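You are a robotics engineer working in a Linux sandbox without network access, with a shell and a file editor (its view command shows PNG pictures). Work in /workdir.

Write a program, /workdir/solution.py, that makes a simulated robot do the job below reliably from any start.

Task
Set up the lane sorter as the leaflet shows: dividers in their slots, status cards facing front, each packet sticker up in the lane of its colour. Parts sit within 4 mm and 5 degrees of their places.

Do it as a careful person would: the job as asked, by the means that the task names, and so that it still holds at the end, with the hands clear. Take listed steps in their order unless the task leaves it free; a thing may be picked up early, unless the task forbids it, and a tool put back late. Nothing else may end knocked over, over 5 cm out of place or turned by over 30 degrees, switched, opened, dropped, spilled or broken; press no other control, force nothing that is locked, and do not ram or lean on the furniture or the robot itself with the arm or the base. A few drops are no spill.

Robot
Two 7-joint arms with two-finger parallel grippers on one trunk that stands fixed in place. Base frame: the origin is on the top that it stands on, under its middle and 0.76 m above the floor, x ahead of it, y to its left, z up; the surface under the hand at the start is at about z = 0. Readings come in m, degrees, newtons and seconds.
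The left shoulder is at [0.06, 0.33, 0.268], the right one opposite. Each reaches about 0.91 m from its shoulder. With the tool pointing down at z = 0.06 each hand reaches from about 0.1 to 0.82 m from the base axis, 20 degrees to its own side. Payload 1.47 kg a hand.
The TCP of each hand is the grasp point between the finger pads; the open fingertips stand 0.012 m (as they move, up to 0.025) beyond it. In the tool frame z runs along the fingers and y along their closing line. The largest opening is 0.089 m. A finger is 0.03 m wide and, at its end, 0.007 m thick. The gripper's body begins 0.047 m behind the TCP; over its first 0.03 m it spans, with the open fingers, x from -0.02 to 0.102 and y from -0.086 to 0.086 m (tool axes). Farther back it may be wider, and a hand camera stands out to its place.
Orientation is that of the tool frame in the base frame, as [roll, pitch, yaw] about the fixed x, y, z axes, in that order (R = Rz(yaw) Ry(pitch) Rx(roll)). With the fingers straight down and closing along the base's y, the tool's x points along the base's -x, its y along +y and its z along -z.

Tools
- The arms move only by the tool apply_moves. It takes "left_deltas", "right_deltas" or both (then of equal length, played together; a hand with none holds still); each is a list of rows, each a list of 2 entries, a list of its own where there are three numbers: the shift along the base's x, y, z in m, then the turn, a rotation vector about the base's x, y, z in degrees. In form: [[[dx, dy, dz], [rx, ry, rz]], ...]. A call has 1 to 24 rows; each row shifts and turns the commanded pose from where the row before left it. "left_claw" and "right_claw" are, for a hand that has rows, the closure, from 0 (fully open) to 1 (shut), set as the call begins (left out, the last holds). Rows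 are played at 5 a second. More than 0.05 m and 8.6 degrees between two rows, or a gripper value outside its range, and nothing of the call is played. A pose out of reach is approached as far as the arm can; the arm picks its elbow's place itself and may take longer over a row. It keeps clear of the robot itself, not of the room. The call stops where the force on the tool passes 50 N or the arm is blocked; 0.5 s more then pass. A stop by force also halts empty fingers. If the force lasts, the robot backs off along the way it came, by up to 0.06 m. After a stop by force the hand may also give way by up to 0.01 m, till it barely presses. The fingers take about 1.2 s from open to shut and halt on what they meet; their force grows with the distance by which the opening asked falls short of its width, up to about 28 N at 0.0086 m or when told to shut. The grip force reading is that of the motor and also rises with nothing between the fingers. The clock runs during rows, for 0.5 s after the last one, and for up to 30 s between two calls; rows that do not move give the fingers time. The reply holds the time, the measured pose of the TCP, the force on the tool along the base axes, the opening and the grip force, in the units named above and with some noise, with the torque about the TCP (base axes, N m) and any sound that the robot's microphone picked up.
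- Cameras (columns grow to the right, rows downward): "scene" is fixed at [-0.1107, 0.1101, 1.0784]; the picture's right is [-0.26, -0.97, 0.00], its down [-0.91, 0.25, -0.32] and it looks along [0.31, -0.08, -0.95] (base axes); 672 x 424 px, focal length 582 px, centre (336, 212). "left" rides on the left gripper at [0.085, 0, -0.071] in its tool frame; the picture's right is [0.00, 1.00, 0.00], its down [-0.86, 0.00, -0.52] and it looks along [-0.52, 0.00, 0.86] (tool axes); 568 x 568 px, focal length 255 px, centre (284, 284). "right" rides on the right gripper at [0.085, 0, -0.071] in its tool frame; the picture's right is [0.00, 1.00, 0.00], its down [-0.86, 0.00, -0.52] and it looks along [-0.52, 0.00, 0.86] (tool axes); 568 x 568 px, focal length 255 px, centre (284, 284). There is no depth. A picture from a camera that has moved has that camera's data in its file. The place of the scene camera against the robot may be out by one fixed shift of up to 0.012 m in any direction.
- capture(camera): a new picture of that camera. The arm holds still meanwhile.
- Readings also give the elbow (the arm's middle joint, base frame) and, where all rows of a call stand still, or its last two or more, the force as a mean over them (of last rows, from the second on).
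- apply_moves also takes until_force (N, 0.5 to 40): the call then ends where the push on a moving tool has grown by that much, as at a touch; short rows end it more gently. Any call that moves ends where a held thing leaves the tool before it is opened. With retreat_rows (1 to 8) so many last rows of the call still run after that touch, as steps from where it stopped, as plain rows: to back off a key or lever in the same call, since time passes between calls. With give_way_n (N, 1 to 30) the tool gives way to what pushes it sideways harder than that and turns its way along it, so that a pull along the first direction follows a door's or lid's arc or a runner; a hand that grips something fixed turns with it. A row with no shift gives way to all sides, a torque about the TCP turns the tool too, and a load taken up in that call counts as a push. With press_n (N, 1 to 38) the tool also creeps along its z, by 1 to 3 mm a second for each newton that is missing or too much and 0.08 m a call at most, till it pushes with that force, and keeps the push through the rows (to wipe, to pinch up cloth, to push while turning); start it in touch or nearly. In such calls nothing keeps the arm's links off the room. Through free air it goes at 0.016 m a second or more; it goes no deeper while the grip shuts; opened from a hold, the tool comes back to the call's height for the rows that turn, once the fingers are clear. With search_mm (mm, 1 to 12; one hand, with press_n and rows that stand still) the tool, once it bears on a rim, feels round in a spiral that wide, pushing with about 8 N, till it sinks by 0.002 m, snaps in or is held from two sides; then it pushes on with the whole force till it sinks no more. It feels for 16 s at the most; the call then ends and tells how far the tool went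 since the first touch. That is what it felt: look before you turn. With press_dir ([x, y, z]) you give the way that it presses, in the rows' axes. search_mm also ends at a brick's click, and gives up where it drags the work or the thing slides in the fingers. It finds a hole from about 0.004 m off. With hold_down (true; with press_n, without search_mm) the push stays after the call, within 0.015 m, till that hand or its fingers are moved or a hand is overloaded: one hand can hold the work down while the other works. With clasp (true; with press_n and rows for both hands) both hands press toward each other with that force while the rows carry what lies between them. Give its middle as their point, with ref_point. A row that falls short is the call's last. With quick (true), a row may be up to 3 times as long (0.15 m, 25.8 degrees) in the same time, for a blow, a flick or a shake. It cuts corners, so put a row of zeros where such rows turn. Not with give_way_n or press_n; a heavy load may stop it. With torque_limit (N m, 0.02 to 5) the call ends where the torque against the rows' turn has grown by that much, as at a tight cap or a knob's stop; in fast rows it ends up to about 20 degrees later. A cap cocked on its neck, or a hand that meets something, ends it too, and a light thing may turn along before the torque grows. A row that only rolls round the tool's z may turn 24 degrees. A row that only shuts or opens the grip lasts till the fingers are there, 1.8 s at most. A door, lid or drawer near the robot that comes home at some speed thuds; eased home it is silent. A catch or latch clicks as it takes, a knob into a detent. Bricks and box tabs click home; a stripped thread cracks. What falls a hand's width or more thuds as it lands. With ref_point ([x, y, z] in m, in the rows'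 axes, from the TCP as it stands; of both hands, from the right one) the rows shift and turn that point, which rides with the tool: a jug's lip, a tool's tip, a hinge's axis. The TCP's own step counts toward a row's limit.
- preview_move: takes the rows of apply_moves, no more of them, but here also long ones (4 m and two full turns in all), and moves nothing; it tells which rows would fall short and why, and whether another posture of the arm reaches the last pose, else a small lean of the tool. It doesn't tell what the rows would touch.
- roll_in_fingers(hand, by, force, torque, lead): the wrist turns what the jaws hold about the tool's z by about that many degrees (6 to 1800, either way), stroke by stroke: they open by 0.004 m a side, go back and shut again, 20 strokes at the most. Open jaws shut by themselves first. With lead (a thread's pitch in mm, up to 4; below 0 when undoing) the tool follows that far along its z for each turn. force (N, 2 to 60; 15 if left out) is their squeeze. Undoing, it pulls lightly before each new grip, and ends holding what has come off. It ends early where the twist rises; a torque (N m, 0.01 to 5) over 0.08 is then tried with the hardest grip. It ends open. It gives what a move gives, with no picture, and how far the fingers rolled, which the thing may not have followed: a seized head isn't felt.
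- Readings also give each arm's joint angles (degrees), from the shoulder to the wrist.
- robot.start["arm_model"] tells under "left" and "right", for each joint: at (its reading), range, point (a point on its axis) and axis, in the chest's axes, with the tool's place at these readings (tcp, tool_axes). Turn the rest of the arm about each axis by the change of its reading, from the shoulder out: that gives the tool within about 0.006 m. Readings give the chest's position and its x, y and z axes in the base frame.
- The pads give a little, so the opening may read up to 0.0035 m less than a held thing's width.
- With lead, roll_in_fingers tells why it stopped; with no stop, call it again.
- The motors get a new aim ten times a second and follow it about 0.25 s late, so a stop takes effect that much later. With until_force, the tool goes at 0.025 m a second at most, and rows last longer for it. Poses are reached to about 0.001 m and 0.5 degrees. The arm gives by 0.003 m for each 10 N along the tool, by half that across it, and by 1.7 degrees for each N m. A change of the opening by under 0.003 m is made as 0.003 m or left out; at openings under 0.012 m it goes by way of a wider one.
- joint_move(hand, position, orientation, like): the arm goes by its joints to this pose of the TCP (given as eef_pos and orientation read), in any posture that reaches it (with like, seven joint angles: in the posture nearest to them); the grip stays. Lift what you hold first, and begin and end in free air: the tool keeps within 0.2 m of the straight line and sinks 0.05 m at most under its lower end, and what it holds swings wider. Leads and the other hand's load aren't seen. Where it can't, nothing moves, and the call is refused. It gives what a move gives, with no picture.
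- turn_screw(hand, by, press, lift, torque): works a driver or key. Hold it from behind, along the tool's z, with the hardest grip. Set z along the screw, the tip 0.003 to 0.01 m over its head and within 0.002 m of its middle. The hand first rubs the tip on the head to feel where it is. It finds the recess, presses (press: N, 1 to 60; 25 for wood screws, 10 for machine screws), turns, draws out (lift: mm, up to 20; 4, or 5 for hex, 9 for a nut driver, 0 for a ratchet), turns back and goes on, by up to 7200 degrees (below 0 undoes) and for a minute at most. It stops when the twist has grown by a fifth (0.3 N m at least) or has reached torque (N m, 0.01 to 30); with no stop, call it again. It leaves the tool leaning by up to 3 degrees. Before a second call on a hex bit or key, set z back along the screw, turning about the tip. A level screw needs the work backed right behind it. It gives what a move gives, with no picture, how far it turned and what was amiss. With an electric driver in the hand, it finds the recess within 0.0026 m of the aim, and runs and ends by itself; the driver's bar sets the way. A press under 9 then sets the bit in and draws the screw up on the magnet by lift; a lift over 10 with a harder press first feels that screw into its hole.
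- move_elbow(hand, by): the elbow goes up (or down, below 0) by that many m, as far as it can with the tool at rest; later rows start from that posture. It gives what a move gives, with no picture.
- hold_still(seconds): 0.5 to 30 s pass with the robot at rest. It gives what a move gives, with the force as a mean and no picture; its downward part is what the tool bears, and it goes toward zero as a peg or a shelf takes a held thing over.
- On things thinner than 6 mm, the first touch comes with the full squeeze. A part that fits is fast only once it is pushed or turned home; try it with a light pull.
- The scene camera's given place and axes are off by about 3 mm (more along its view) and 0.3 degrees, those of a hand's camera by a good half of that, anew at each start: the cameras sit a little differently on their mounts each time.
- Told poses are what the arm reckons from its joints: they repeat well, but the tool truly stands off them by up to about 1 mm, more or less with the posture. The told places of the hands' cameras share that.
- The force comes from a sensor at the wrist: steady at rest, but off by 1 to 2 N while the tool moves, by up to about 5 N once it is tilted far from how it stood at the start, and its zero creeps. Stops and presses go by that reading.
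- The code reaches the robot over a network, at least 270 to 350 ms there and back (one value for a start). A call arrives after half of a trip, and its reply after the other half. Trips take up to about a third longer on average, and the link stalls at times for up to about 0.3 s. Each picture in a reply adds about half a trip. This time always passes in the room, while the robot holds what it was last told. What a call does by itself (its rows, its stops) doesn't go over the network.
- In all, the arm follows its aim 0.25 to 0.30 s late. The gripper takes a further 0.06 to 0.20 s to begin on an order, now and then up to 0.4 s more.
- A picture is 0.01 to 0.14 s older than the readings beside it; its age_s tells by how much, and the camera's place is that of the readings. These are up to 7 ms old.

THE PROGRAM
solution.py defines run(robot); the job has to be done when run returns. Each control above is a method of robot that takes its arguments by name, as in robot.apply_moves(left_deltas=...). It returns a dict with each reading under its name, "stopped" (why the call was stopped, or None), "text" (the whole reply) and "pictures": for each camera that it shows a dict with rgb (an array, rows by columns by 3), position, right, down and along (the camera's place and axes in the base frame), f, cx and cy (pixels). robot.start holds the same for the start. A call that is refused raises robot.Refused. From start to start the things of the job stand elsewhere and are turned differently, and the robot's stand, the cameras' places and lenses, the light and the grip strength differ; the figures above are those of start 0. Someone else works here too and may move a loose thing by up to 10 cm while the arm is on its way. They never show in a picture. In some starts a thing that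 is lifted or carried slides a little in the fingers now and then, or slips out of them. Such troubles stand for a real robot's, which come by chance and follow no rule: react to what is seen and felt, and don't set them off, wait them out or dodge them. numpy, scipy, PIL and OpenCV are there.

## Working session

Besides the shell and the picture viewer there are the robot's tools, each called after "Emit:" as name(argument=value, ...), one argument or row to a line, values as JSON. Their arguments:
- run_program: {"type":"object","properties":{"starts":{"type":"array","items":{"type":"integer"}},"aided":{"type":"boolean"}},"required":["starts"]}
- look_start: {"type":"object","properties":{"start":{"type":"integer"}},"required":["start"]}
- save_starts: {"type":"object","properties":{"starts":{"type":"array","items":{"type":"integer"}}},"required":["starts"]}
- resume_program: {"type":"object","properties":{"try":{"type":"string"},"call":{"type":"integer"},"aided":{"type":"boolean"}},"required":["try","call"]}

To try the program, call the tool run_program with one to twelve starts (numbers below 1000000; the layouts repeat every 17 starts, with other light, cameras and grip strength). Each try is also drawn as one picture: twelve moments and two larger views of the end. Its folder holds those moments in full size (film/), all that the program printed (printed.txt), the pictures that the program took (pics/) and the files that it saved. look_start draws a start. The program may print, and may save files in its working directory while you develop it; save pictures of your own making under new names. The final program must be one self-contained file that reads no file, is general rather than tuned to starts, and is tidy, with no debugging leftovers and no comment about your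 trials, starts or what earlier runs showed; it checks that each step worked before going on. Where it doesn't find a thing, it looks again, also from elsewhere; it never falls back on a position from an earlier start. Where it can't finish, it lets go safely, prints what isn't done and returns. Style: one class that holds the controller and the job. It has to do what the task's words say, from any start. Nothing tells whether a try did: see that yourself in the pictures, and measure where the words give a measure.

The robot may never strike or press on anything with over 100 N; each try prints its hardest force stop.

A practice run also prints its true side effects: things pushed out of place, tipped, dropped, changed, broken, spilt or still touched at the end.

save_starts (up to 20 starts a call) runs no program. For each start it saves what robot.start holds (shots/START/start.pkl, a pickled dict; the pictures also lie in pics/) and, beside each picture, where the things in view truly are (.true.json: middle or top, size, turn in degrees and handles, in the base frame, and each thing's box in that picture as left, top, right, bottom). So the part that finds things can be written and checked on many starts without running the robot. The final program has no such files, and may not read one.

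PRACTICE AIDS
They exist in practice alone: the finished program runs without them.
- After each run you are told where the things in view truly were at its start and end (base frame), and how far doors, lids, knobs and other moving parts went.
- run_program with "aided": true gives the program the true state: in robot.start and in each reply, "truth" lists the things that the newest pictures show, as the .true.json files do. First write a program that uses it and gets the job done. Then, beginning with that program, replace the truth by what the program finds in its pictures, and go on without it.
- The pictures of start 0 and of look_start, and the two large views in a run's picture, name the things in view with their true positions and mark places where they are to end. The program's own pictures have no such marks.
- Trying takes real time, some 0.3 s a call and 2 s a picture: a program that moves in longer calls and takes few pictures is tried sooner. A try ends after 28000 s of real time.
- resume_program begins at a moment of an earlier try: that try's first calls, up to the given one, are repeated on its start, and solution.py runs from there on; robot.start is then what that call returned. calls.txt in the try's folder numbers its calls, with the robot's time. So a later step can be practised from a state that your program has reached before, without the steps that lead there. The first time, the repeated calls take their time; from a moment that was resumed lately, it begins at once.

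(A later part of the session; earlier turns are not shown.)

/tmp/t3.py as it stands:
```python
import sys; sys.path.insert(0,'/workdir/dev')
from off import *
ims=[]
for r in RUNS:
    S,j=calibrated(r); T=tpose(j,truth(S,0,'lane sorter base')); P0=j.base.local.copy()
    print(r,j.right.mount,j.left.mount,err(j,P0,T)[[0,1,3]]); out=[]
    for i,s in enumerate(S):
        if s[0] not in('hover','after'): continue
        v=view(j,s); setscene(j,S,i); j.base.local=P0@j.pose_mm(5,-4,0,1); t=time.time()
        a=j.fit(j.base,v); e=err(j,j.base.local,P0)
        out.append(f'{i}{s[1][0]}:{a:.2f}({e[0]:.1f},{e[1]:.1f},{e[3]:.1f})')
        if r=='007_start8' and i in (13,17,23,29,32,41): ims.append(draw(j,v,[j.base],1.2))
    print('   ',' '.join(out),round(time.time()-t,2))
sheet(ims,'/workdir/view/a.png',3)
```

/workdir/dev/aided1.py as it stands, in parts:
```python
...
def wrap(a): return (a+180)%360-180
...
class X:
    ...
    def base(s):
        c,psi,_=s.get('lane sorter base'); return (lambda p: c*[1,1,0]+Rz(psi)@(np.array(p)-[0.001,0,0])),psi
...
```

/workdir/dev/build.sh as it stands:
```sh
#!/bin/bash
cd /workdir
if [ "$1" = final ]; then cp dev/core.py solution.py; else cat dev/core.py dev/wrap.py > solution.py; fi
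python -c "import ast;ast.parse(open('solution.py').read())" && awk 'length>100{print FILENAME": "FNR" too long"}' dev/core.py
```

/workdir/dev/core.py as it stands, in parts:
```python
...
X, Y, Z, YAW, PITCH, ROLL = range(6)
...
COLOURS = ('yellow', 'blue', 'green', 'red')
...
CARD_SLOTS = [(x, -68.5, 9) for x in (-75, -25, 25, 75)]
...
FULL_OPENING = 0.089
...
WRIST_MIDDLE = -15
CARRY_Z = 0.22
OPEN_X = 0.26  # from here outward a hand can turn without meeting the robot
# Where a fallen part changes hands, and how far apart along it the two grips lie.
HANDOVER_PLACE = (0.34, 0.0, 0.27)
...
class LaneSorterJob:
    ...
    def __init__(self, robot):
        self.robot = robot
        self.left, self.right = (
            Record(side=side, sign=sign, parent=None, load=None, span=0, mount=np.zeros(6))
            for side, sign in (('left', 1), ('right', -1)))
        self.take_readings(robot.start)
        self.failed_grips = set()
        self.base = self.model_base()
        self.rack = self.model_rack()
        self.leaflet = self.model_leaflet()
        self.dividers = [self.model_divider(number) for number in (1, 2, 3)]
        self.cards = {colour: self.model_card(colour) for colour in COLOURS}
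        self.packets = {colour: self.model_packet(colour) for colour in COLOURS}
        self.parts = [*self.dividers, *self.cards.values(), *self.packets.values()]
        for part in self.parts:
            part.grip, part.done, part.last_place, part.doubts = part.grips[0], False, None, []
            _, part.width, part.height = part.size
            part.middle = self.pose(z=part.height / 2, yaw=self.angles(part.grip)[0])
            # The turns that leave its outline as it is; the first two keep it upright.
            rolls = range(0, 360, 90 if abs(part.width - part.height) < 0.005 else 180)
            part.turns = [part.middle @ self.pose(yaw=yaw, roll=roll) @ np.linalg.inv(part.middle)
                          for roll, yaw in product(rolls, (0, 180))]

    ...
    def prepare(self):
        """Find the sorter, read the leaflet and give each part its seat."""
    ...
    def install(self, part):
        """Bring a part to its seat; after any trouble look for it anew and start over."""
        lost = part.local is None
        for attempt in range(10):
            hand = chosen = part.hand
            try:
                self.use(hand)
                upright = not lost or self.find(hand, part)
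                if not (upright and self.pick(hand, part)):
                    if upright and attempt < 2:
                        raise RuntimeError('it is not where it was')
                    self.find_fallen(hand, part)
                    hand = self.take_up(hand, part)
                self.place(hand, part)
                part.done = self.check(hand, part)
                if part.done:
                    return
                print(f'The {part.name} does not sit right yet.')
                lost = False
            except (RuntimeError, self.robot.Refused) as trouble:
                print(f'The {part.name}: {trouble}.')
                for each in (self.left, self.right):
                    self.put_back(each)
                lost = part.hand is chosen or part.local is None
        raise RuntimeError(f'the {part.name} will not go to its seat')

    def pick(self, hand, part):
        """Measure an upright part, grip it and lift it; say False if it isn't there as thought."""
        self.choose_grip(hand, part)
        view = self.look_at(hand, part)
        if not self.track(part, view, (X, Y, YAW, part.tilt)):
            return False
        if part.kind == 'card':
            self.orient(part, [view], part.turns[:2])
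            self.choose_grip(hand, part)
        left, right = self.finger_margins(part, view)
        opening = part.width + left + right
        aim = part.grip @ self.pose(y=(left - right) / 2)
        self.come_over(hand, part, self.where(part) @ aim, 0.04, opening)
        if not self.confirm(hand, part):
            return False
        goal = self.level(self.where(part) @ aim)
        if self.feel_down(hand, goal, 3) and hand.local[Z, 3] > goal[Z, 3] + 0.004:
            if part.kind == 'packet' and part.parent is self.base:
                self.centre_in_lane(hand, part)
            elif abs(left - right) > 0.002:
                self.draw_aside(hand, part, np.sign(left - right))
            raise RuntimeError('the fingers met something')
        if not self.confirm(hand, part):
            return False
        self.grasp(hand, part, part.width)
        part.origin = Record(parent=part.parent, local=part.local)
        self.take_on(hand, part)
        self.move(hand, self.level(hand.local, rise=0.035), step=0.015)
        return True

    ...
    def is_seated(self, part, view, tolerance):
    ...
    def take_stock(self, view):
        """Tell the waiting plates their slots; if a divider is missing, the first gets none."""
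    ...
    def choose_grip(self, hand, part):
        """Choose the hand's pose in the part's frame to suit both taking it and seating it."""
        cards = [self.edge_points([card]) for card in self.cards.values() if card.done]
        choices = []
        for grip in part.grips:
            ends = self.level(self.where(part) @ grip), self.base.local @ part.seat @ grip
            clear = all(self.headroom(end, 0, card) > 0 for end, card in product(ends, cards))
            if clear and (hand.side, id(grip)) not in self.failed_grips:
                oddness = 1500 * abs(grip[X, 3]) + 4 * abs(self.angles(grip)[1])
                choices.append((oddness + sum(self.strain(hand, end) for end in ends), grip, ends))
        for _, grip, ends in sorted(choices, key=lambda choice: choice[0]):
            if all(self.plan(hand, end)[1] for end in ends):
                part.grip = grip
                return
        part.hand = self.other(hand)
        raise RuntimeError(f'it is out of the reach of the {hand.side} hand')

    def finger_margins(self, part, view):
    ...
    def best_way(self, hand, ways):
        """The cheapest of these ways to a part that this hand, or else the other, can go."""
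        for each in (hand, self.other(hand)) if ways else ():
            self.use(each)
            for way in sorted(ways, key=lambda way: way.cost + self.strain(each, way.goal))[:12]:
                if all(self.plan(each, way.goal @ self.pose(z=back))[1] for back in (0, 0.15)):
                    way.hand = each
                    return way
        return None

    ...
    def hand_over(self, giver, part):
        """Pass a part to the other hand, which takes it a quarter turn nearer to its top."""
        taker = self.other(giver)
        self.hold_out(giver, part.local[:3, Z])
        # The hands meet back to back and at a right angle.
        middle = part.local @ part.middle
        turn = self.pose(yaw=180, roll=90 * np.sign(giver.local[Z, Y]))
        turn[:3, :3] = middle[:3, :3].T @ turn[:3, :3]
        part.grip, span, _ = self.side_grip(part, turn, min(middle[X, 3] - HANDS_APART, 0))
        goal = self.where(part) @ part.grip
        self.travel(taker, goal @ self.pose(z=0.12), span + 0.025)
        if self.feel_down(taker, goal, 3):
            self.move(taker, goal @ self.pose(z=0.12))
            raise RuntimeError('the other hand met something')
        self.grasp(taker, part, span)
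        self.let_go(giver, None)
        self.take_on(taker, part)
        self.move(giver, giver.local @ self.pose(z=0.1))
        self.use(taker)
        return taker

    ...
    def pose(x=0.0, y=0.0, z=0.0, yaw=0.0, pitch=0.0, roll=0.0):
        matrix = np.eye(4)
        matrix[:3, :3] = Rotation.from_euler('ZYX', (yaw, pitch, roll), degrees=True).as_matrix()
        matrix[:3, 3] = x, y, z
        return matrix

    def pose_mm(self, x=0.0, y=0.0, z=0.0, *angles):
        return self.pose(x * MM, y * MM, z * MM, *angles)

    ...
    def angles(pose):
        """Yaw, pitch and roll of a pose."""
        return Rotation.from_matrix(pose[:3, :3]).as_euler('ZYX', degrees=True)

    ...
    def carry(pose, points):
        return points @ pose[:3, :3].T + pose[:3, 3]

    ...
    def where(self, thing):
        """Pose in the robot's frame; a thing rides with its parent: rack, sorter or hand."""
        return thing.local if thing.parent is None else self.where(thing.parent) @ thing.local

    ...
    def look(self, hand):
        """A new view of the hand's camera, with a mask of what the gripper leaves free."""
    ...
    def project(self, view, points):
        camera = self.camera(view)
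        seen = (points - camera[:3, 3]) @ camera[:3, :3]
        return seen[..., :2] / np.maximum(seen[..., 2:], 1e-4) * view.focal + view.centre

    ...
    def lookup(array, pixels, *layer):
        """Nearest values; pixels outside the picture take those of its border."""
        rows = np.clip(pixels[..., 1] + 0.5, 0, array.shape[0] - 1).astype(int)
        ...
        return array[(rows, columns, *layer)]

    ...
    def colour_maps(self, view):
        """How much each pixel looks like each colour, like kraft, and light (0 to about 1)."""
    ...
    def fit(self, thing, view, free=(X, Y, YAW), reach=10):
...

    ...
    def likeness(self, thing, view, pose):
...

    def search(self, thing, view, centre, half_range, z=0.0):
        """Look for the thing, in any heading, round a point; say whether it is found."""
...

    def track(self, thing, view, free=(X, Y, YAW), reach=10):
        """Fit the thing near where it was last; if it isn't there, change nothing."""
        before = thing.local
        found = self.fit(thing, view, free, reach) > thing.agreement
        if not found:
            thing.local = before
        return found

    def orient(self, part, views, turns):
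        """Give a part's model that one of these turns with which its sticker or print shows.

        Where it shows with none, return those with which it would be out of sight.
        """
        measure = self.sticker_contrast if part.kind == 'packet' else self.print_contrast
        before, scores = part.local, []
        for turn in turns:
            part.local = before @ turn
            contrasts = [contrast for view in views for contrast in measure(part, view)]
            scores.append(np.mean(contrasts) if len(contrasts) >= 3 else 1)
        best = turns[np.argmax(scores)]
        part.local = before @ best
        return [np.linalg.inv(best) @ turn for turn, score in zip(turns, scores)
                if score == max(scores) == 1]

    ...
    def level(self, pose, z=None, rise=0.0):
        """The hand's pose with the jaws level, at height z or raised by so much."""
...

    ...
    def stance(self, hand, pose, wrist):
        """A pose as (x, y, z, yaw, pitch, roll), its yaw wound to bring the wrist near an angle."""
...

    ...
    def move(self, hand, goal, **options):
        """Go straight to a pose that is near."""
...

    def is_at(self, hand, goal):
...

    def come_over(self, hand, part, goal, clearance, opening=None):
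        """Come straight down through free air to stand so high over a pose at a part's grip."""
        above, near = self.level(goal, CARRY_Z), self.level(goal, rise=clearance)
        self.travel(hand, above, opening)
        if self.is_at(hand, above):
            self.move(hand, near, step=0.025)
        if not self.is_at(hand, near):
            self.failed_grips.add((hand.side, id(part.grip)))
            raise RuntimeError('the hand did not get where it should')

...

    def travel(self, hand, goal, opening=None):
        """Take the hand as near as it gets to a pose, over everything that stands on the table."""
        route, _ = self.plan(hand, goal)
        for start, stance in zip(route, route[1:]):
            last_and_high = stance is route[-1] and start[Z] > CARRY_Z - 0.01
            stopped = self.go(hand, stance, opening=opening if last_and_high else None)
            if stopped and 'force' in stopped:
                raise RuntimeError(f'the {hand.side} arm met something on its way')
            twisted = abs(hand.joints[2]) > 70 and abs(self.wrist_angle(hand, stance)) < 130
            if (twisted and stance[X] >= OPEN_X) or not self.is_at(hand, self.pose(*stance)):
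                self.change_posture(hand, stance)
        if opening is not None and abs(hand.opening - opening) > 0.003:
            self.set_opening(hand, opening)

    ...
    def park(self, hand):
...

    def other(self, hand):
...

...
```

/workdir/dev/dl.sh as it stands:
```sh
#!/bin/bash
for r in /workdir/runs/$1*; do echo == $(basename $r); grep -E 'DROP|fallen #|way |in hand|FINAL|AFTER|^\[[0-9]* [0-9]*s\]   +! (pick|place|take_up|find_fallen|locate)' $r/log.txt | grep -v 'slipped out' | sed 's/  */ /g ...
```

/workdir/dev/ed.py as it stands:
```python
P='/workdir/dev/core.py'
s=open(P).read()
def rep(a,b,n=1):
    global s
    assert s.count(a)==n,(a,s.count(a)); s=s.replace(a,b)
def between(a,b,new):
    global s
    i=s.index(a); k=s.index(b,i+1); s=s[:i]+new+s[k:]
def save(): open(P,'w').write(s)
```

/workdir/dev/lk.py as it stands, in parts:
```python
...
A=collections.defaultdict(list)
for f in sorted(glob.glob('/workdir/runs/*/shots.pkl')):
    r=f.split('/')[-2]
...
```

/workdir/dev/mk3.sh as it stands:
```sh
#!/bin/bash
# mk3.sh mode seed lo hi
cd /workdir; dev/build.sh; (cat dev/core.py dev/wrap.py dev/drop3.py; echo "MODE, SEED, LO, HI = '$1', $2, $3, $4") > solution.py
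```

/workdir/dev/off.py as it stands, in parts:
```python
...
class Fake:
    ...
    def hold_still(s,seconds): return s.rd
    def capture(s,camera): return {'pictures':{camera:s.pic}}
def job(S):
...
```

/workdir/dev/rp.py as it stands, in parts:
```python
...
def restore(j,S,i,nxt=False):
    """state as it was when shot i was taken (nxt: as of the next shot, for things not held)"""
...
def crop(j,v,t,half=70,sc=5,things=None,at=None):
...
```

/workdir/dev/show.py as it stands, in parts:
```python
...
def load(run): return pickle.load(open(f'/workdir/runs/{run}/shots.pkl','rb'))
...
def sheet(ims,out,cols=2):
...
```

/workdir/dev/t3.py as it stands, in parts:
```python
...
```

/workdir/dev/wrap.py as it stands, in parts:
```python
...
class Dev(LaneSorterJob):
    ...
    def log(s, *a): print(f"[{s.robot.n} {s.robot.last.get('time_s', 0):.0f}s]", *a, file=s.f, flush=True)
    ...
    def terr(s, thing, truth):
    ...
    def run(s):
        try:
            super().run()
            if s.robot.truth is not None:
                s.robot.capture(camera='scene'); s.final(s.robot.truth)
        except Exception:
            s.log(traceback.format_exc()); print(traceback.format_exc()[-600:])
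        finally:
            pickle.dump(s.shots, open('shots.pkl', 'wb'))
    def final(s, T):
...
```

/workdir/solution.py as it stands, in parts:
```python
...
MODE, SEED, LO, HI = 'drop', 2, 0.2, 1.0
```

```bash
cd /workdir/dev; cat > t7.py <<'EOF'
import re,glob,numpy as np
for f in sorted(glob.glob('/workdir/runs/0*/log.txt')):
    seen={}
    for l in open(f):
        m=re.search(r'\]      fit #\d+ (sorter base|rack) ([\d.]+) .*err \[(.*)\] (\S+)',l)
        if m and np.abs(np.array(m.group(3).split(),float)).max()>15 and int(l[1:].split()[0])>70: seen.setdefault(m.group(1),l.strip()[:130])
    if seen: print(f.split('/')[3],seen)
EOF
python t7.py; cat ../runs/0{1,2}*/printed.txt | grep -v -E '^Lanes|is set up' | sed 's/divider [0-9]/divider/; s/\(yellow\|blue\|green\|red\) //' | sort | uniq -c | sort -rn | head -20
```

```text
     52 The divider did not come to rest in its seat; lifting it again.
     38 The divider: it slipped out of the fingers.
     31 The card did not come to rest in its seat; lifting it again.
     30 The divider: there is no room to take it up.
     18 The packet: the fingers met something.
     18 The packet did not come to rest in its seat; lifting it again.
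     14 The divider: it is neither in the rack nor in its seat.
     13 The packet does not sit right yet.
     12 The divider: there is no room to get at it.
     11 Stopped the divider will not go to its seat
      9 The divider: it is not where it was.
      8 The packet: it is not between the fingers.
      7 The divider: it does not go in.
      6 The card: the hand did not get where it should.
      5 The packet: it slipped out of the fingers.
      5 The divider: it needed more room.
      5 The card: it is out of the reach of the left hand.
      5 The card does not sit right yet.
      4 The packet: the green packet is not to be seen.
      4 The packet: it is out of the reach of the right hand.
```

```bash
cd /workdir/dev; python - <<'EOF'
import ed; from ed import *
rep("""        if not self.track(part, view, (X, Y, YAW, part.tilt)):
            return False
""","""        # A packet that lies on top of something fits too, but less well.
        demand = 0.7 if part.kind == 'packet' else 0
        if not self.track(part, view, (X, Y, YAW, part.tilt), demand=demand):
            return False
""")
rep("def track(self, thing, view, free=(X, Y, YAW), reach=10):","def track(self, thing, view, free=(X, Y, YAW), reach=10, demand=0):")
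rep("found = self.fit(thing, view, free, reach) > thing.agreement","found = self.fit(thing, view, free, reach) > max(thing.agreement, demand)")
rep("self.come_over(hand, part, ","self.come_over(hand, ",3)
between("    def come_over(self","    def travel(self",'''    def expect(self, hand, goal):
        """If the hand has not got to a pose, give up the grip that is being tried."""
        if not self.is_at(hand, goal):
            self.failed_grips.add((hand.side, id(self.part.grip)))
            raise RuntimeError('the hand did not get where it should')

    def come_over(self, hand, goal, clearance, opening=None):
        """Come straight down through free air to stand so high over a pose."""
        above, near = self.level(goal, CARRY_Z), self.level(goal, rise=clearance)
        self.travel(hand, above, opening)
        self.expect(hand, above)
        self.move(hand, near, step=0.025)
        self.expect(hand, near)

    def reach_down(self, hand, goal, opening):
        """Come along the fingers to a pose; say whether a touch ended that early."""
        above = goal @ self.pose(z=APPROACH)
        self.travel(hand, above, opening)
        self.expect(hand, above)
        return self.feel_down(hand, goal, 3)

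    def feel_down(self, hand, goal, force):
        """Go slowly to a pose; say whether the hand touched something on the way."""
        touched = self.move(hand, goal, step=0.005, until_force=force)
        if not touched:
            self.expect(hand, goal)
        return bool(touched)

''')
rep("for back in (0, 0.15)","for back in (0, APPROACH)")
rep("CARRY_Z = 0.22\n","CARRY_Z = 0.22\nAPPROACH = 0.15\n")
rep("        self.failed_grips = set()\n","        self.part, self.failed_grips = None, set()\n")
rep("        lost = part.local is None\n        for attempt","        self.part, lost = part, part.local is None\n        for attempt")
rep("""        goal = self.where(part) @ part.grip
        self.travel(taker, goal @ self.pose(z=0.12), span + 0.025)
        if self.feel_down(taker, goal, 3):
            self.move(taker, goal @ self.pose(z=0.12))
""","""        opening = FULL_OPENING if part.kind == 'packet' else 0.028
        if part.kind != 'divider':
            self.travel(taker, self.where(part) @ part.grip @ self.pose(z=APPROACH), opening)
            self.track(part, self.look(taker), (X, Y, Z), reach=15)
        if self.reach_down(taker, self.where(part) @ part.grip, opening):
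            self.move(taker, taker.local @ self.pose(z=APPROACH))
""")
save()
EOF
./mk3.sh drop 2 0.2 1.0
```

```text
(no output)
```

Emit:
resume_program(
  try="027_start63",
  call=284,
  aided=true,
)

```text
start 63: the program ran to its end; ended at 1159 s after 505 calls; force stops 0; side effects: sorter packet exception was dropped, not set down; sorter packet progress was dropped, not set down; sorter packet pending was dropped, not set down; sorter packet done was dropped, not set down; picture: runs/035_start63/film.png
truly, at the start (base frame, m): lane sorter base middle [0.276, -0.091, 0.053], turned -98.0 degrees; short lane divider middle [0.34, 0.355, 0.042], turned -90.0 degrees; short lane divider middle [0.34, 0.31, 0.042], turned -90.0 degrees; short lane divider middle [0.34, 0.265, 0.042], turned -90.0 degrees; yellow status card middle [0.315, 0.192, 0.039], turned -90.0 degrees; blue status card middle [0.415, 0.192, 0.039], turned -90.0 degrees; green status card middle [0.265, 0.192, 0.039], turned -90.0 degrees; red status card middle [0.365, 0.192, 0.039], turned -90.0 degrees; yellow-stickered packet middle [0.41, -0.483, 0.024], turned -97.0 degrees; blue-stickered packet middle [0.266, -0.378, 0.02], turned -97.0 degrees; green-stickered packet middle [0.255, -0.463, 0.022], turned -97.0 degrees; red-stickered packet middle [0.421, -0.398, 0.027], turned -97.0 degrees; lane sorter leaflet middle [0.58, -0.069, 0.133], turned -92.0 degrees; divider rack middle [0.34, 0.26, 0.014], turned -90.0 degrees; packet tray middle [0.338, -0.43, 0.007], turned -97.0 degrees; status card middle [0.652, 0.328, 0.033], turned -91.0 degrees
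truly, at the end (base frame, m): lane sorter base middle [0.276, -0.091, 0.053], turned -98.0 degrees; short lane divider middle [0.288, 0.003, 0.047], turned -98.0 degrees; short lane divider middle [0.276, -0.091, 0.047], turned -98.0 degrees; short lane divider middle [0.262, -0.185, 0.047], turned -98.0 degrees; yellow status card middle [0.38, 0.038, 0.105], turned -98.0 degrees; blue status card middle [0.366, -0.055, 0.105], turned -98.0 degrees; green status card middle [0.353, -0.15, 0.105], turned -98.0 degrees; red status card middle [0.339, -0.244, 0.105], turned -98.0 degrees; yellow-stickered packet middle [0.4, -0.303, 0.028], turned -66.0 degrees; blue-stickered packet middle [0.282, -0.044, 0.03], turned -98.0 degrees; green-stickered packet middle [0.269, -0.138, 0.032], turned -98.0 degrees; red-stickered packet middle [0.256, -0.233, 0.037], turned -98.0 degrees; tall carton middle [0.368, 0.695, 0.143], turned -96.0 degrees; status card middle [0.238, -0.635, 0.033], turned -90.0 degrees; packet tray middle [0.333, -0.432, 0.007], turned -97.0 degrees; in-progress sign stand middle [0.299, -0.635, 0.026], turned -90.0 degrees
Lanes from left to right: yellow, blue, green, red
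The red packet: it slipped out of the fingers.
The yellow packet: it slipped out of the fingers.
The yellow packet: it is out of the reach of the right hand.
The yellow packet: it is out of the reach of the left hand.
The yellow packet: it is out of the reach of the right hand.
The yellow packet: it is out of the reach of the left hand.
The yellow packet: it is out of the reach of the right hand.
The yellow packet: it is out of the reach of the left hand.
The yellow packet: it is out of the reach of the right hand.
The yellow packet: it is out of the reach of the left hand.
The yellow packet: it is out of the reach of the right hand.
Stopped the yellow packet will not go to its seat
The green packet: it slipped out of the fingers.
The green packet: it needed more room.
The green packet: it is held the wrong way round.
The blue packet: it slipped out of the fingers.
The blue packet: it is not where it was.
```

```bash
cd /workdir/dev; ./dl.sh 035 | awk '!s[substr($0,index($0,"]"))]++' | head -60; grep -B8 -m1 'out of the reach' ../runs/035_start63/log.txt | cut -c1-220
```

```text
== 035_start63
[63] DROP red packet 0.41
[65] DROP lies [ 111. -227. 41.] 2 tilt 56
[101] fallen #18 0.44 [ 110. -224.8 44.7] [ 12.4 11.9 -32.9] err [-1.9 -0.8 3.6]
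[103] way 6 ('right', 'open', 60, array([ 393., -313., 54.]), array([-174., -8., 35.]))
[168] DROP yellow packet 0.27
[170] DROP lies [ 140. -211. 41.] 20 tilt 38
[190] ! pick it is out of the reach of the right hand
[192] ! pick it is out of the reach of the left hand
[216] DROP green packet 0.35
[218] DROP lies [ 27. -221. 39.] 181 tilt 102
[254] fallen #41 0.42 [ 26.8 -220.1 40.8] [178.6 0. -78.5] err [ 0.1 -1.7 0.8]
[254] way 0 None
[256] way 60 ('right', 'open', 0, array([ 270., -313., 92.]), array([120., 0., 0.]))
[264] AFTER DRAG err [ 17. -1.9 -20.7] -2.1
[264] ! take_up it needed more room
[265] DROP lies [ 8. -218. 38.] 181 tilt 100
[303] fallen #50 0.43 [ 10.2 -219.3 45.3] [179.1 0. -78.7] err [-1.1 -7. 2.4]
[305] way 6 ('right', 'open', 49, array([ 215., -298., 67.]), array([-10., -0., -9.]))
[341] ! take_up it is held the wrong way round
[353] DROP lies [ 1. -48. 32.] 180 tilt 0
[410] DROP blue packet 0.73
[412] DROP lies [ 6. -39. 65.] 0 tilt 0
[443] DROP lies [ 6. -40. 65.] 0 tilt 0
[466] fallen #73 0.41 [ 5.5 -39.8 60.1] [-179.7 -10.5 0. ] err [-0.2 0.4 -4.9]
[478] fallen #76 0.38 [ 2.6 -38.7 65.2] [-0.8 0. 0. ] err [-3.2 0.7 0.2]
[480] way 14 ('right', 'open', 56, array([ 274., -133., 91.]), array([-8., 1., -0.]))
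[505] FINAL rp:[-1. 0.9 0.6] 0.0 yp:[-153.3 335.2 6.5] -32.0 gp:[-0.6 0. 0. ] 0.0 bp:[-0.4 0.1 0.1] 0.0
[190 664s]     > search yellow packet 
[190 664s]        fit #31 yellow packet 0.46 d [0.1 3.1 0.  1.5 0.  0. ] err [ -1.3  -6.4 -16.9] 7.5
[190 664s]        fit #31 yellow packet 0.23 d [ 5.7 -0.9  0.  -3.7  0.   0. ] err [ 32.3  33.8 -16.9] 116.3
[190 664s]        fit #31 yellow packet 0.38 d [  2.5 -14.9   0.  -20.3   0.    0. ] err [ 58.6   8.2 -16.9] -176.3
[190 664s]        fit #31 yellow packet 0.40 d [ 5.  -5.7  0.   6.6  0.   0. ] err [-110.9 -158.4  -16.9] -19.4
[190 664s]        fit #31 yellow packet 0.20 d [ 7.3  0.5  0.  -3.3  0.   0. ] err [ 53.  -22.6 -16.9] -107.3
[190 664s]       < search True
[190 664s]   > pick right yellow packet
[190 664s]     ! pick it is out of the reach of the right hand
```

```bash
cd /workdir/dev; python - <<'EOF'
import ed; from ed import *
rep("self.part, lost = part, part.local is None\n        for attempt in range(10):","self.part, lost, misses = part, part.local is None, 0\n        for _ in range(12):")
rep("""                    if upright and attempt < 2:
                        raise RuntimeError('it is not where it was')
""","""                    misses += upright
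                    if upright and misses < 3:
                        raise RuntimeError(f'it does not stand ready for the {hand.side} hand')
""")
rep('''        """Measure an upright part, grip it and lift it; say False if it isn't there as thought."""
        self.choose_grip(hand, part)
''','''        """Measure an upright part, grip it and lift it; say whether it stood ready for that."""
        if not self.choose_grip(hand, part):
            return False
''')
rep("""            self.choose_grip(hand, part)
""","""            if not self.choose_grip(hand, part):
                return False
""")
rep("""                part.grip = grip
                return
        part.hand = self.other(hand)
        raise RuntimeError(f'it is out of the reach of the {hand.side} hand')
""","""                part.grip = grip
                return True
        part.hand = self.other(hand)
        return False
""")
rep('''"""Choose the hand's pose in the part's frame to suit both taking it and seating it."""''','''"""Choose a grip that suits both taking and seating a part, or leave it to the other hand."""''')
save()
EOF
./mk3.sh drop 3 0.1 1.0
```

```text
dev/core.py: 397 too long
```

Emit:
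resume_program(
  try="027_start64",
  call=369,
  aided=true,
)

```text
start 64: the program ran to its end; ended at 1197 s after 467 calls; force stops 0; side effects: sorter packet progress was dropped, not set down; sorter packet done was dropped, not set down; sorter packet exception was dropped, not set down; sorter packet pending was dropped, not set down; picture: runs/036_start64/film.png
truly, at the start (base frame, m): lane sorter base middle [0.199, 0.01, 0.053], turned 99.0 degrees; short lane divider middle [0.34, 0.455, 0.042], turned -90.0 degrees; short lane divider middle [0.34, 0.41, 0.042], turned -90.0 degrees; short lane divider middle [0.34, 0.365, 0.042], turned -90.0 degrees; yellow status card middle [0.315, 0.292, 0.039], turned -90.0 degrees; blue status card middle [0.415, 0.292, 0.039], turned -90.0 degrees; green status card middle [0.265, 0.292, 0.039], turned -90.0 degrees; red status card middle [0.365, 0.292, 0.039], turned -90.0 degrees; yellow-stickered packet middle [0.442, -0.385, 0.024], turned -91.0 degrees; blue-stickered packet middle [0.287, -0.298, 0.02], turned -91.0 degrees; green-stickered packet middle [0.286, -0.383, 0.022], turned -91.0 degrees; red-stickered packet middle [0.443, -0.299, 0.027], turned -91.0 degrees; lane sorter leaflet middle [0.513, 0.001, 0.133], turned -101.0 degrees; divider rack middle [0.34, 0.36, 0.014], turned -90.0 degrees; left end divider middle [0.495, 0.544, 0.045], turned -91.0 degrees; status card middle [0.652, 0.429, 0.033], turned -91.0 degrees
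truly, at the end (base frame, m): lane sorter base middle [0.198, 0.01, 0.053], turned 99.0 degrees; short lane divider middle [0.214, -0.083, 0.047], turned 99.0 degrees; short lane divider middle [0.2, 0.01, 0.047], turned 99.0 degrees; short lane divider middle [0.185, 0.104, 0.047], turned 99.0 degrees; yellow status card middle [0.138, -0.144, 0.105], turned 99.0 degrees; blue status card middle [0.122, -0.049, 0.105], turned 99.0 degrees; green status card middle [0.108, 0.044, 0.105], turned 99.0 degrees; red status card middle [0.093, 0.137, 0.105], turned 99.0 degrees; yellow-stickered packet middle [0.222, -0.13, 0.034], turned 98.0 degrees; blue-stickered packet middle [0.208, -0.036, 0.03], turned 99.0 degrees; green-stickered packet middle [0.194, 0.058, 0.032], turned 99.0 degrees; red-stickered packet middle [0.18, 0.151, 0.037], turned 99.0 degrees; status card middle [0.238, -0.535, 0.033], turned -90.0 degrees; in-progress sign stand middle [0.299, -0.535, 0.026], turned -90.0 degrees; status card middle [0.438, -0.535, 0.033], turned -90.0 degrees; tall carton middle [0.367, 0.795, 0.143], turned -97.0 degrees
Lanes from left to right: yellow, blue, green, red
The red packet: it slipped out of the fingers.
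The yellow packet: it slipped out of the fingers.
The yellow packet: it does not stand ready for the right hand.
The yellow packet: it does not stand ready for the right hand.
The green packet: it slipped out of the fingers.
The green packet: it does not stand ready for the right hand.
The green packet: it does not stand ready for the right hand.
The blue packet: it slipped out of the fingers.
The blue packet: it does not stand ready for the right hand.
The blue packet: it does not stand ready for the right hand.
```

```bash
cd /workdir/dev; ./dl.sh 036 | grep -E 'lies|FINAL' | awk '!s[substr($0,index($0,"]"))]++'; for r in ../runs/027*; do echo $r $(grep -m1 '> install left yellow card\|> install.*yellow card' $r/log.txt | cut -c1-30) $(grep -m1 '> install.*red packet' $r/log.txt | cut -c1-14); done; sed -n '1,3p;290,297p' ../runs/027_start62/calls.txt | cut -c1-100
cat > drop4.py <<'EOF'

class Drop(Dev):
    def place(s, h, part):
        if part.name not in s.dropped:
            s.dropped.add(part.name); rng = s.rng
            a = s.level(h.local, CARRY_Z); b = s.level(s.base.local @ part.seat @ part.grip, CARRY_Z); f = rng.uniform(LO, HI)
            sa = s.stance(h, a, h.joints[6]); sb = s.stance(h, b, h.joints[6]); g = s.pose(*(sa + f * (sb - sa)))
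            s.travel(h, g); s.move(h, g @ s.pose(0, 0, 0, 0, rng.uniform(-15, 15), rng.uniform(-8, 8)))
            s.log('DROP', part.name, round(f, 2)); s.move(h, s.pose(y=-0.03) @ g, opening=0.03)
        super().place(h, part)
    def drag(s, hand, part, *a):
        super().drag(hand, part, *a); s.log('AFTER DRAG', s.terr(part, s.robot.capture(camera=hand.side)['truth']))
    def find(s, hand, part):
        if part.name in s.dropped:
            s.robot.hold_still(seconds=0.5)
            for t in s.robot.capture(camera=hand.side)['truth']:
                if t['name'].startswith(part.name.split()[0] + ' status'): s.log('DROP lies', (s.carry(np.linalg.inv(s.base.local), np.array(t['centre'])) * 1000).round(), round(t['yaw'] + 90 - s.angles(s.base.local)[0]), 'tilt', t['tilt'])
        return super().find(hand, part)
    def run(s):
        s.rng = np.random.default_rng(SEED); s.dropped = set()
        try:
            s.prepare()
            for d in s.parts[:3]: d.done, d.parent, d.local = True, s.base, d.seat
            for d in s.parts[3:7]:
                try: s.install(d)
                except RuntimeError as e: print('Stopped', e); d.done = True; d.parent, d.local = s.base, d.seat
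            s.park(s.right); s.park(s.left); s.robot.capture(camera='scene'); s.parts = s.parts[3:7]; s.final(s.robot.truth)
        except Exception:
            s.log(traceback.format_exc()); print(traceback.format_exc()[-600:])
        finally:
            pickle.dump(s.shots[:130], open('shots.pkl', 'wb'))


def run(robot):
    Drop(robot).run()
EOF
cat > mk4.sh <<'EOF'
#!/bin/bash
cd /workdir; dev/build.sh; (cat dev/core.py dev/wrap.py dev/drop4.py; echo "SEED, LO, HI = $1, $2, $3") > solution.py
sed -i "s/for _ in range(12):/for _ in range(5):/" solution.py
EOF
chmod +x mk4.sh; sed -i 's/"""Choose a grip that suits both taking and seating a part, or leave it to the other hand."""/"""Choose a grip that suits both taking and seating a part, or leave it to the other arm."""/' core.py; ./mk4.sh 1 0.0 1.0
```

```text
[72] DROP lies [-128. 152. 24.] 425 tilt 90
[187] DROP lies [-67. 250. 58.] 416 tilt 12
[280] DROP lies [-34. 168. 72.] 271 tilt 0
[305] DROP lies [-34. 169. 72.] 271 tilt 0
[391] DROP lies [-33. 252. 27.] 200 tilt 13
[467] FINAL rp:[ 3.3 -0.4 0.6] 0.0 yp:[0.8 0.5 0.6] 1.0 gp:[2.6 0.5 0.1] 0.0 bp:[1.7 0.5 0.1] 0.0
../runs/027_start41 [282 463s] > install yellow ca [425 647s] > i
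../runs/027_start62 [149 215s] > install yellow ca [294 393s] > i
../runs/027_start63 [144 198s] > install yellow ca [284 359s] > i
../runs/027_start64 [149 217s] > install yellow ca [369 484s] > i
../runs/027_start65 [147 213s] > install yellow ca [304 417s] > i
../runs/027_start69 [151 210s] > install yellow ca [327 422s] > i
../runs/027_start72 [217 327s] > install yellow ca [358 489s] > i
../runs/027_start77 [147 222s] > install yellow ca [301 430s] > i
1 0.3 s preview_move
2 5.6 s apply_moves
3 5.9 s preview_move
290 388.8 s preview_move
291 390.3 s apply_moves
292 391.6 s apply_moves
293 393.0 s hold_still
294 393.3 s capture
295 393.9 s preview_move
296 399.2 s apply_moves
297 399.6 s preview_move
```

Emit:
resume_program(
  try="027_start62",
  call=149,
  aided=true,
)

```text
start 62: the program ran to its end; ended at 964 s after 521 calls; force stops 0; side effects: none; picture: runs/037_start62/film.png
truly, at the start (base frame, m): lane sorter base middle [0.232, -0.04, 0.053], turned -63.0 degrees; short lane divider middle [0.29, 0.405, 0.042], turned -90.0 degrees; short lane divider middle [0.29, 0.36, 0.042], turned -90.0 degrees; short lane divider middle [0.29, 0.315, 0.042], turned -90.0 degrees; yellow status card middle [0.265, 0.242, 0.039], turned -90.0 degrees; blue status card middle [0.365, 0.242, 0.039], turned -90.0 degrees; green status card middle [0.215, 0.242, 0.039], turned -90.0 degrees; red status card middle [0.315, 0.242, 0.039], turned -90.0 degrees; yellow-stickered packet middle [0.39, -0.432, 0.024], turned -94.0 degrees; blue-stickered packet middle [0.241, -0.335, 0.02], turned -94.0 degrees; green-stickered packet middle [0.235, -0.42, 0.022], turned -94.0 degrees; red-stickered packet middle [0.397, -0.346,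 0.027], turned -94.0 degrees; lane sorter leaflet middle [0.531, -0.023, 0.133], turned -88.0 degrees; divider rack middle [0.29, 0.31, 0.014], turned -90.0 degrees; status card middle [0.602, 0.378, 0.033], turned -91.0 degrees; left end divider middle [0.445, 0.494, 0.045], turned -91.0 degrees
truly, at the end (base frame, m): lane sorter base middle [0.232, -0.04, 0.053], turned -63.0 degrees; short lane divider middle [0.188, 0.045, 0.047], turned -63.0 degrees; short lane divider middle [0.231, -0.04, 0.047], turned -63.0 degrees; short lane divider middle [0.275, -0.124, 0.047], turned -63.0 degrees; yellow status card middle [0.312, 0.077, 0.001], turned -63.0 degrees; blue status card middle [0.268, 0.177, 0.015], turned 140.0 degrees; green status card middle [0.286, 0.041, 0.105], turned -63.0 degrees; red status card middle [0.243, 0.125, 0.105], turned -63.0 degrees; yellow-stickered packet middle [0.39, -0.432, 0.024], turned -94.0 degrees; blue-stickered packet middle [0.241, -0.335, 0.02], turned -94.0 degrees; green-stickered packet middle [0.235, -0.42, 0.022], turned -94.0 degrees; red-stickered packet middle [0.397, -0.346, 0.027], turned -94.0 degrees; tall carton middle [0.317, 0.745, 0.143], turned -97.0 degrees; status card middle [0.388, -0.585, 0.033], turned -90.0 degrees; status card middle [0.188, -0.585, 0.033], turned -90.0 degrees; left end divider middle [0.445, 0.494, 0.045], turned -91.0 degrees
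Lanes from left to right: yellow, blue, green, red
The yellow card: it slipped out of the fingers.
The blue card: it slipped out of the fingers.
The blue card: it does not stand ready for the left hand.
The blue card does not sit right yet.
The blue card: it does not stand ready for the left hand.
The blue card: it needed more room.
Stopped the blue card will not go to its seat
The green card: it is not to be found.
The green card: it is not to be found.
The green card: it is not to be found.
The green card: it is not to be found.
The green card: it is not to be found.
Stopped the green card will not go to its seat
The red card: it is not to be found.
The red card: it is not to be found.
The red card: it is not to be found.
The red card: it is not to be found.
The red card: it is not to be found.
Stopped the red card will not go to its seat
```

```bash
cd /workdir/dev; ./dl.sh 037 | awk '!s[substr($0,index($0,"]"))]++' | head -40; grep -A12 -m2 '> take_stock' ../runs/037_start62/log.txt | grep -v ' go ' | cut -c1-140 | tail -12
```

```text
== 037_start62
[68] DROP yellow card 0.51
[71] DROP lies [126. 68. 1.] 0 tilt 90
[139] DROP blue card 0.95
[142] DROP lies [129. 174. 14.] 200 tilt 108
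[224] DROP lies [131. 176. 15.] 203 tilt 102
[259] fallen #44 0.37 [131.3 171.7 22.4] [113.7 -11.6 83.6] err [-8.2 -2.2 -0.9]
[271] fallen #47 0.37 [131.6 174.4 21.5] [114.1 -15.4 86.5] err [-6.7 0.3 0. ]
[271] way 0 None
[273] way 12 ('left', 'open', 0, array([267., 178., 40.]), array([-150., 0., 0.]))
[283] AFTER DRAG err [-6.7 37.9 -2.1] -136.8
[283] ! take_up it needed more room
[307] ! find_fallen it is not to be found
[521] FINAL yc:[-40.4 74.6 104. ] 0.0 bc:[ -46.6 -129.5 90. ] 157.0 gc:[ -0.9 -95.2 0. ] 0.0 rc:[ -0.7 -284.5 0. ] 0.0
[62 313s]      fit #12 yellow card 0.76 d [-0.1  0.   0.   0.1  0.1 -0. ] err [-0.   0.9 -0. ] 0.0
--
[80 339s]   > take_stock 
[80 339s]      fit #14 red card 1.00 d [-0.7  0.3  0.   0.3  0.   0. ] err [-1.2  0.6 -0. ] 0.3
[80 339s]      fit #14 green card 1.00 d [ 0.   0.3  0.  -0.1  0.   0. ] err [-0.5  0.7 -0. ] -0.1
[80 339s]      fit #14 blue card 1.00 d [-0.5  0.2  0.   0.1  0.   0. ] err [-1.   0.5 -0. ] 0.1
[80 339s]      fit #14 yellow card 0.13 d [-10.6  -5.2   0.   -0.6   0.    0. ] err [-59.9 158.5  38. ] -27.6
[80 339s]      fit #14 yellow card 0.19 d [ 2.1  8.8  0.  -7.8  0.   0. ] err [ 30.4 178.9  38. ] -34.8
[80 339s]      fit #14 yellow card 0.76 d [-0.6 -0.2  0.  -0.1  0.   0. ] err [  1.5 164.2  38. ] -27.2
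[80 339s]   > pick left yellow card
[86 346s]      fit #15 yellow card 0.58 d [-1.8  0.8  0.  -0.   1.8 -0. ] err [ -0.7 165.   38. ] -27.2
[93 352s]      fit #16 yellow card 0.56 d [ 2.8  0.   0.   0.1 -2.  -0. ] err [  2.6 165.   37.9] -27.1
```

```bash
cd /workdir/dev; ls -la ../runs/*/shots.pkl | awk '{print $9,int($5/1e6)}' | sed 's/..\/runs\///; s/\/shots.pkl//' | tr '\n' ';'; cat > t8.py <<'EOF'
from rp import *
import glob,re
for f in sorted(glob.glob('/workdir/runs/0[123]*/shots.pkl')):
    r=f.split('/')[3]
    try: L=open(f'/workdir/runs/{r}/log.txt').read()
    except: continue
    ids=[int(x) for x in re.findall(r'> take_stock \n.*?fit #(\d+)',L)][:1]
    if not ids: continue
    try:
        S=load(r); j=job(S); v,by=restore(j,S,ids[0]); j.track(j.rack,v)
    except Exception as e: continue
    M=np.array([[j.likeness(c,v,j.rack.local@j.pose_mm(*s)) for s in CARD_SLOTS] for c in j.cards.values()]); M.sort(1)
    print(r,M[:,-1],M[:,-2])
EOF
python t8.py
```

```text
003_start0 15;004_start0 24;005_start0 22;006_start0 15;007_start3 11;007_start7 24;008_start13 2;010_start13 28;013_start43 16;018_start0 27;018_start1 27;018_start2 27;018_start3 27;018_start5 27;018_start7 27;018_start8 27;018_start9 27;022_start4 27;023_start5 30;025_start9 30;029_start62 67;030_start62 132;031_start62 8;032_start62 63;033_start62 102;034_start63 108;035_start63 78;036_start64 70;037_start62 105;022_start4 [0.93 0.35 0.98 0.79] [0.05 0.05 0.05 0.05]
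023_start5 [0.92 0.4  0.98 0.83] [0.05 0.05 0.05 0.05]
025_start9 [0.93 0.27 0.98 0.78] [0.05 0.05 0.05 0.05]
037_start62 [0.91 0.37 0.89 0.74] [0.05 0.05 0.05 0.05]
```

```bash
cd /workdir/dev; rm ../runs/03[1346]*/shots.pkl ../runs/029*/shots.pkl; cat > t8.py <<'EOF'
from rp import *
import glob,re,warnings
warnings.simplefilter('ignore')
ims=[]
for r in ('022_start4','025_start9','037_start62'):
    L=open(f'/workdir/runs/{r}/log.txt').read(); S=load(r); j=job(S)
    ids=[int(x) for x in re.findall(r'> take_stock \n.*?fit #(\d+)',L)][:1]
    v,by=restore(j,S,ids[0]); j.track(j.rack,v); j.take_stock(v)
    for c in j.cards.values():
        px=j.project(v,j.carry(j.where(c),c.mark)); print(r,c.name,np.array([np.nanmean(j.lookup(j.colour_maps(v)[k],px)) for k in COLOURS]))
    ims.append(crop(j,v,j.rack,130,2,[]))
    for i,n in re.findall(r'> is_seated \w+ card \n.*?fit #(\d+) (\w+ card)',L)[:5]:
        v,by=restore(j,S,int(i)); c=by[n]; j.track(j.base,v); c.parent=j.base; ok=j.is_seated(c,v,0.003)
        px=j.project(v,j.carry(j.where(c),c.mark)); print(i,ok,c.name,np.array([np.nanmean(j.lookup(j.colour_maps(v)[k],px)) for k in COLOURS]))
sheet(ims,'/workdir/view/a.png',3)
EOF
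python t8.py
```

```text
022_start4 yellow card [0.91 0.   0.   0.  ]
022_start4 blue card [0.  0.7 0.  0. ]
022_start4 green card [0.   0.   0.81 0.  ]
022_start4 red card [0.   0.   0.   0.86]
025_start9 yellow card [0.92 0.   0.   0.  ]
025_start9 blue card [0.   0.24 0.   0.  ]
025_start9 green card [0.   0.   0.77 0.  ]
025_start9 red card [0.   0.   0.   0.85]
037_start62 yellow card [0.91 0.   0.   0.  ]
037_start62 blue card [0.  0.6 0.  0. ]
037_start62 green card [0.   0.   0.79 0.  ]
037_start62 red card [0.   0.   0.   0.89]
20 True yellow card [0.   0.   0.   0.59]
37 False blue card [0.   0.   0.49 0.  ]
43 False blue card [0.   0.   0.51 0.  ]
55 False green card [0.05 0.03 0.   0.  ]
61 False green card [0.06 0.04 0.   0.  ]
```

View /workdir/view/a.png

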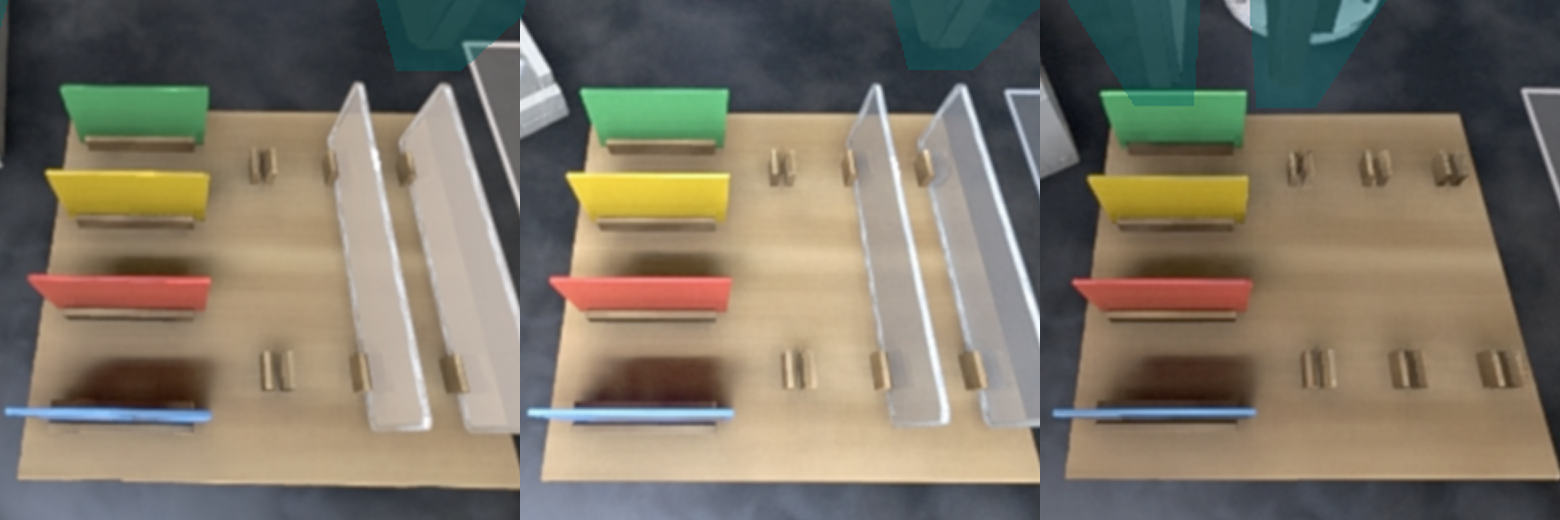

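```bash
cd /workdir/dev; python - <<'EOF'
import ed; from ed import *
rep("""> max(thing.agreement, demand)
        if not found:""","""> max(thing.agreement, demand)
        if found and getattr(thing, 'kind', None) == 'card':
            found = not self.shows_other_colour(thing, view)
        if not found:""")
rep("""    def orient(self, part, views, turns):""",'''    def shows_other_colour(self, card, view):
        pixels = self.project(view, self.carry(self.where(card), card.mark))
        tints = {colour: np.nan_to_num(self.lookup(self.colour_maps(view)[colour], pixels)).mean()
                 for colour in COLOURS}
        return max(tints.values()) > tints[card.colour] + 0.2

    def orient(self, part, views, turns):''')
save()
EOF
grep -E '^\[(14[2-9]|1[5-9][0-9]|2[0-2][0-9]) ' ../runs/037_start62/log.txt | grep -E 'blue' | cut -c1-130 | head -20; python t3.py 037_start62 blue_card:44 blue_card:47
```

```text
[154 433s]      fit #26 blue card 0.15 d [ 1.9 -2.2  0.  -0.1  0.   0. ] err [98.3 66.4 25. ] 132.7
[154 433s]      fit #26 blue card 0.09 d [ 9.3 -1.   0.   0.6  0.   0. ] err [56.5 66.9 25. ] 133.4
[154 433s]      fit #26 blue card 0.08 d [ 6.8 -2.4  0.  -4.2  0.   0. ] err [-1.6 66.1 25. ] 128.6
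[154 433s]      fit #26 blue card 0.11 d [2.2 0.  0.  0.9 0.  0. ] err [-50.2  69.2  25. ] 133.7
[158 438s]      fit #27 blue card 0.09 d [ 6.2 -0.6  0.  -6.6  0.   0. ] err [-5.  67.9 25. ] 126.2
[158 438s]      fit #27 blue card 0.66 d [-0.  -0.   0.  -0.2  0.   0. ] err [96.4 68.9 25. ] 132.7
[158 438s]   > pick left blue card
[164 444s]      fit #28 blue card 0.16 d [ 6.3 -4.3  0.   0.7  2.3  0. ] err [103.7  63.2  29.1] 133.4
[178 463s]      fit #31 blue card 0.17 d [1.9 1.5 0.  0.  0.  0. ] err [98.3 69.9 25. ] 132.9
[178 463s]      fit #31 blue card 0.09 d [ 8.7 -1.9  0.  -0.4  0.   0. ] err [54.6 67.  25. ] 132.4
[178 463s]      fit #31 blue card 0.07 d [ 6.7 -2.   0.  -3.8  0.   0. ] err [-1.3 66.5 25. ] 129.1
[178 463s]      fit #31 blue card 0.53 d [-4.6 -0.   0.   1.1  0.   0. ] err [-56.9  69.6  25. ] 134.0
[178 463s]   > pick left blue card
[184 470s]      fit #32 blue card 0.72 d [ 3.9 -0.3  0.  -0.9  0.6  0. ] err [-54.   68.4  24.4] 133.1
[191 477s]      fit #33 blue card 0.52 d [ 1.3  0.   0.   1.6 -1.2  0. ] err [-50.9  69.9  25.5] 134.7
[194 482s]      fit #34 blue card 0.76 d [0.1 0.  0.  0.1 0.1 0. ] err [-50.7  69.9  25.4] 134.7
[196 485s]   > place left blue card
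[209 502s]   > check left blue card
[214 507s]     > is_seated blue card 
[214 507s]        fit #37 blue card 0.18 d [ 0.  -0.   4.3  0.   0.   0.1] err [ -46.5 -128.4   94.5] 157.0
blue_card 0.37 [ 1.9 -3.7  7.2] [111.  76.  61.] 230.0 102      0 0.95 [-0.3  0.8  0.8] [  97.   74. -132.]
blue_card 0.38 [-1.5  0.3  3. ] [108.  78.  60.] 230.0 102      0 1.00 [-0.9  1.2  0.1] [  93.   75. -135.]
```

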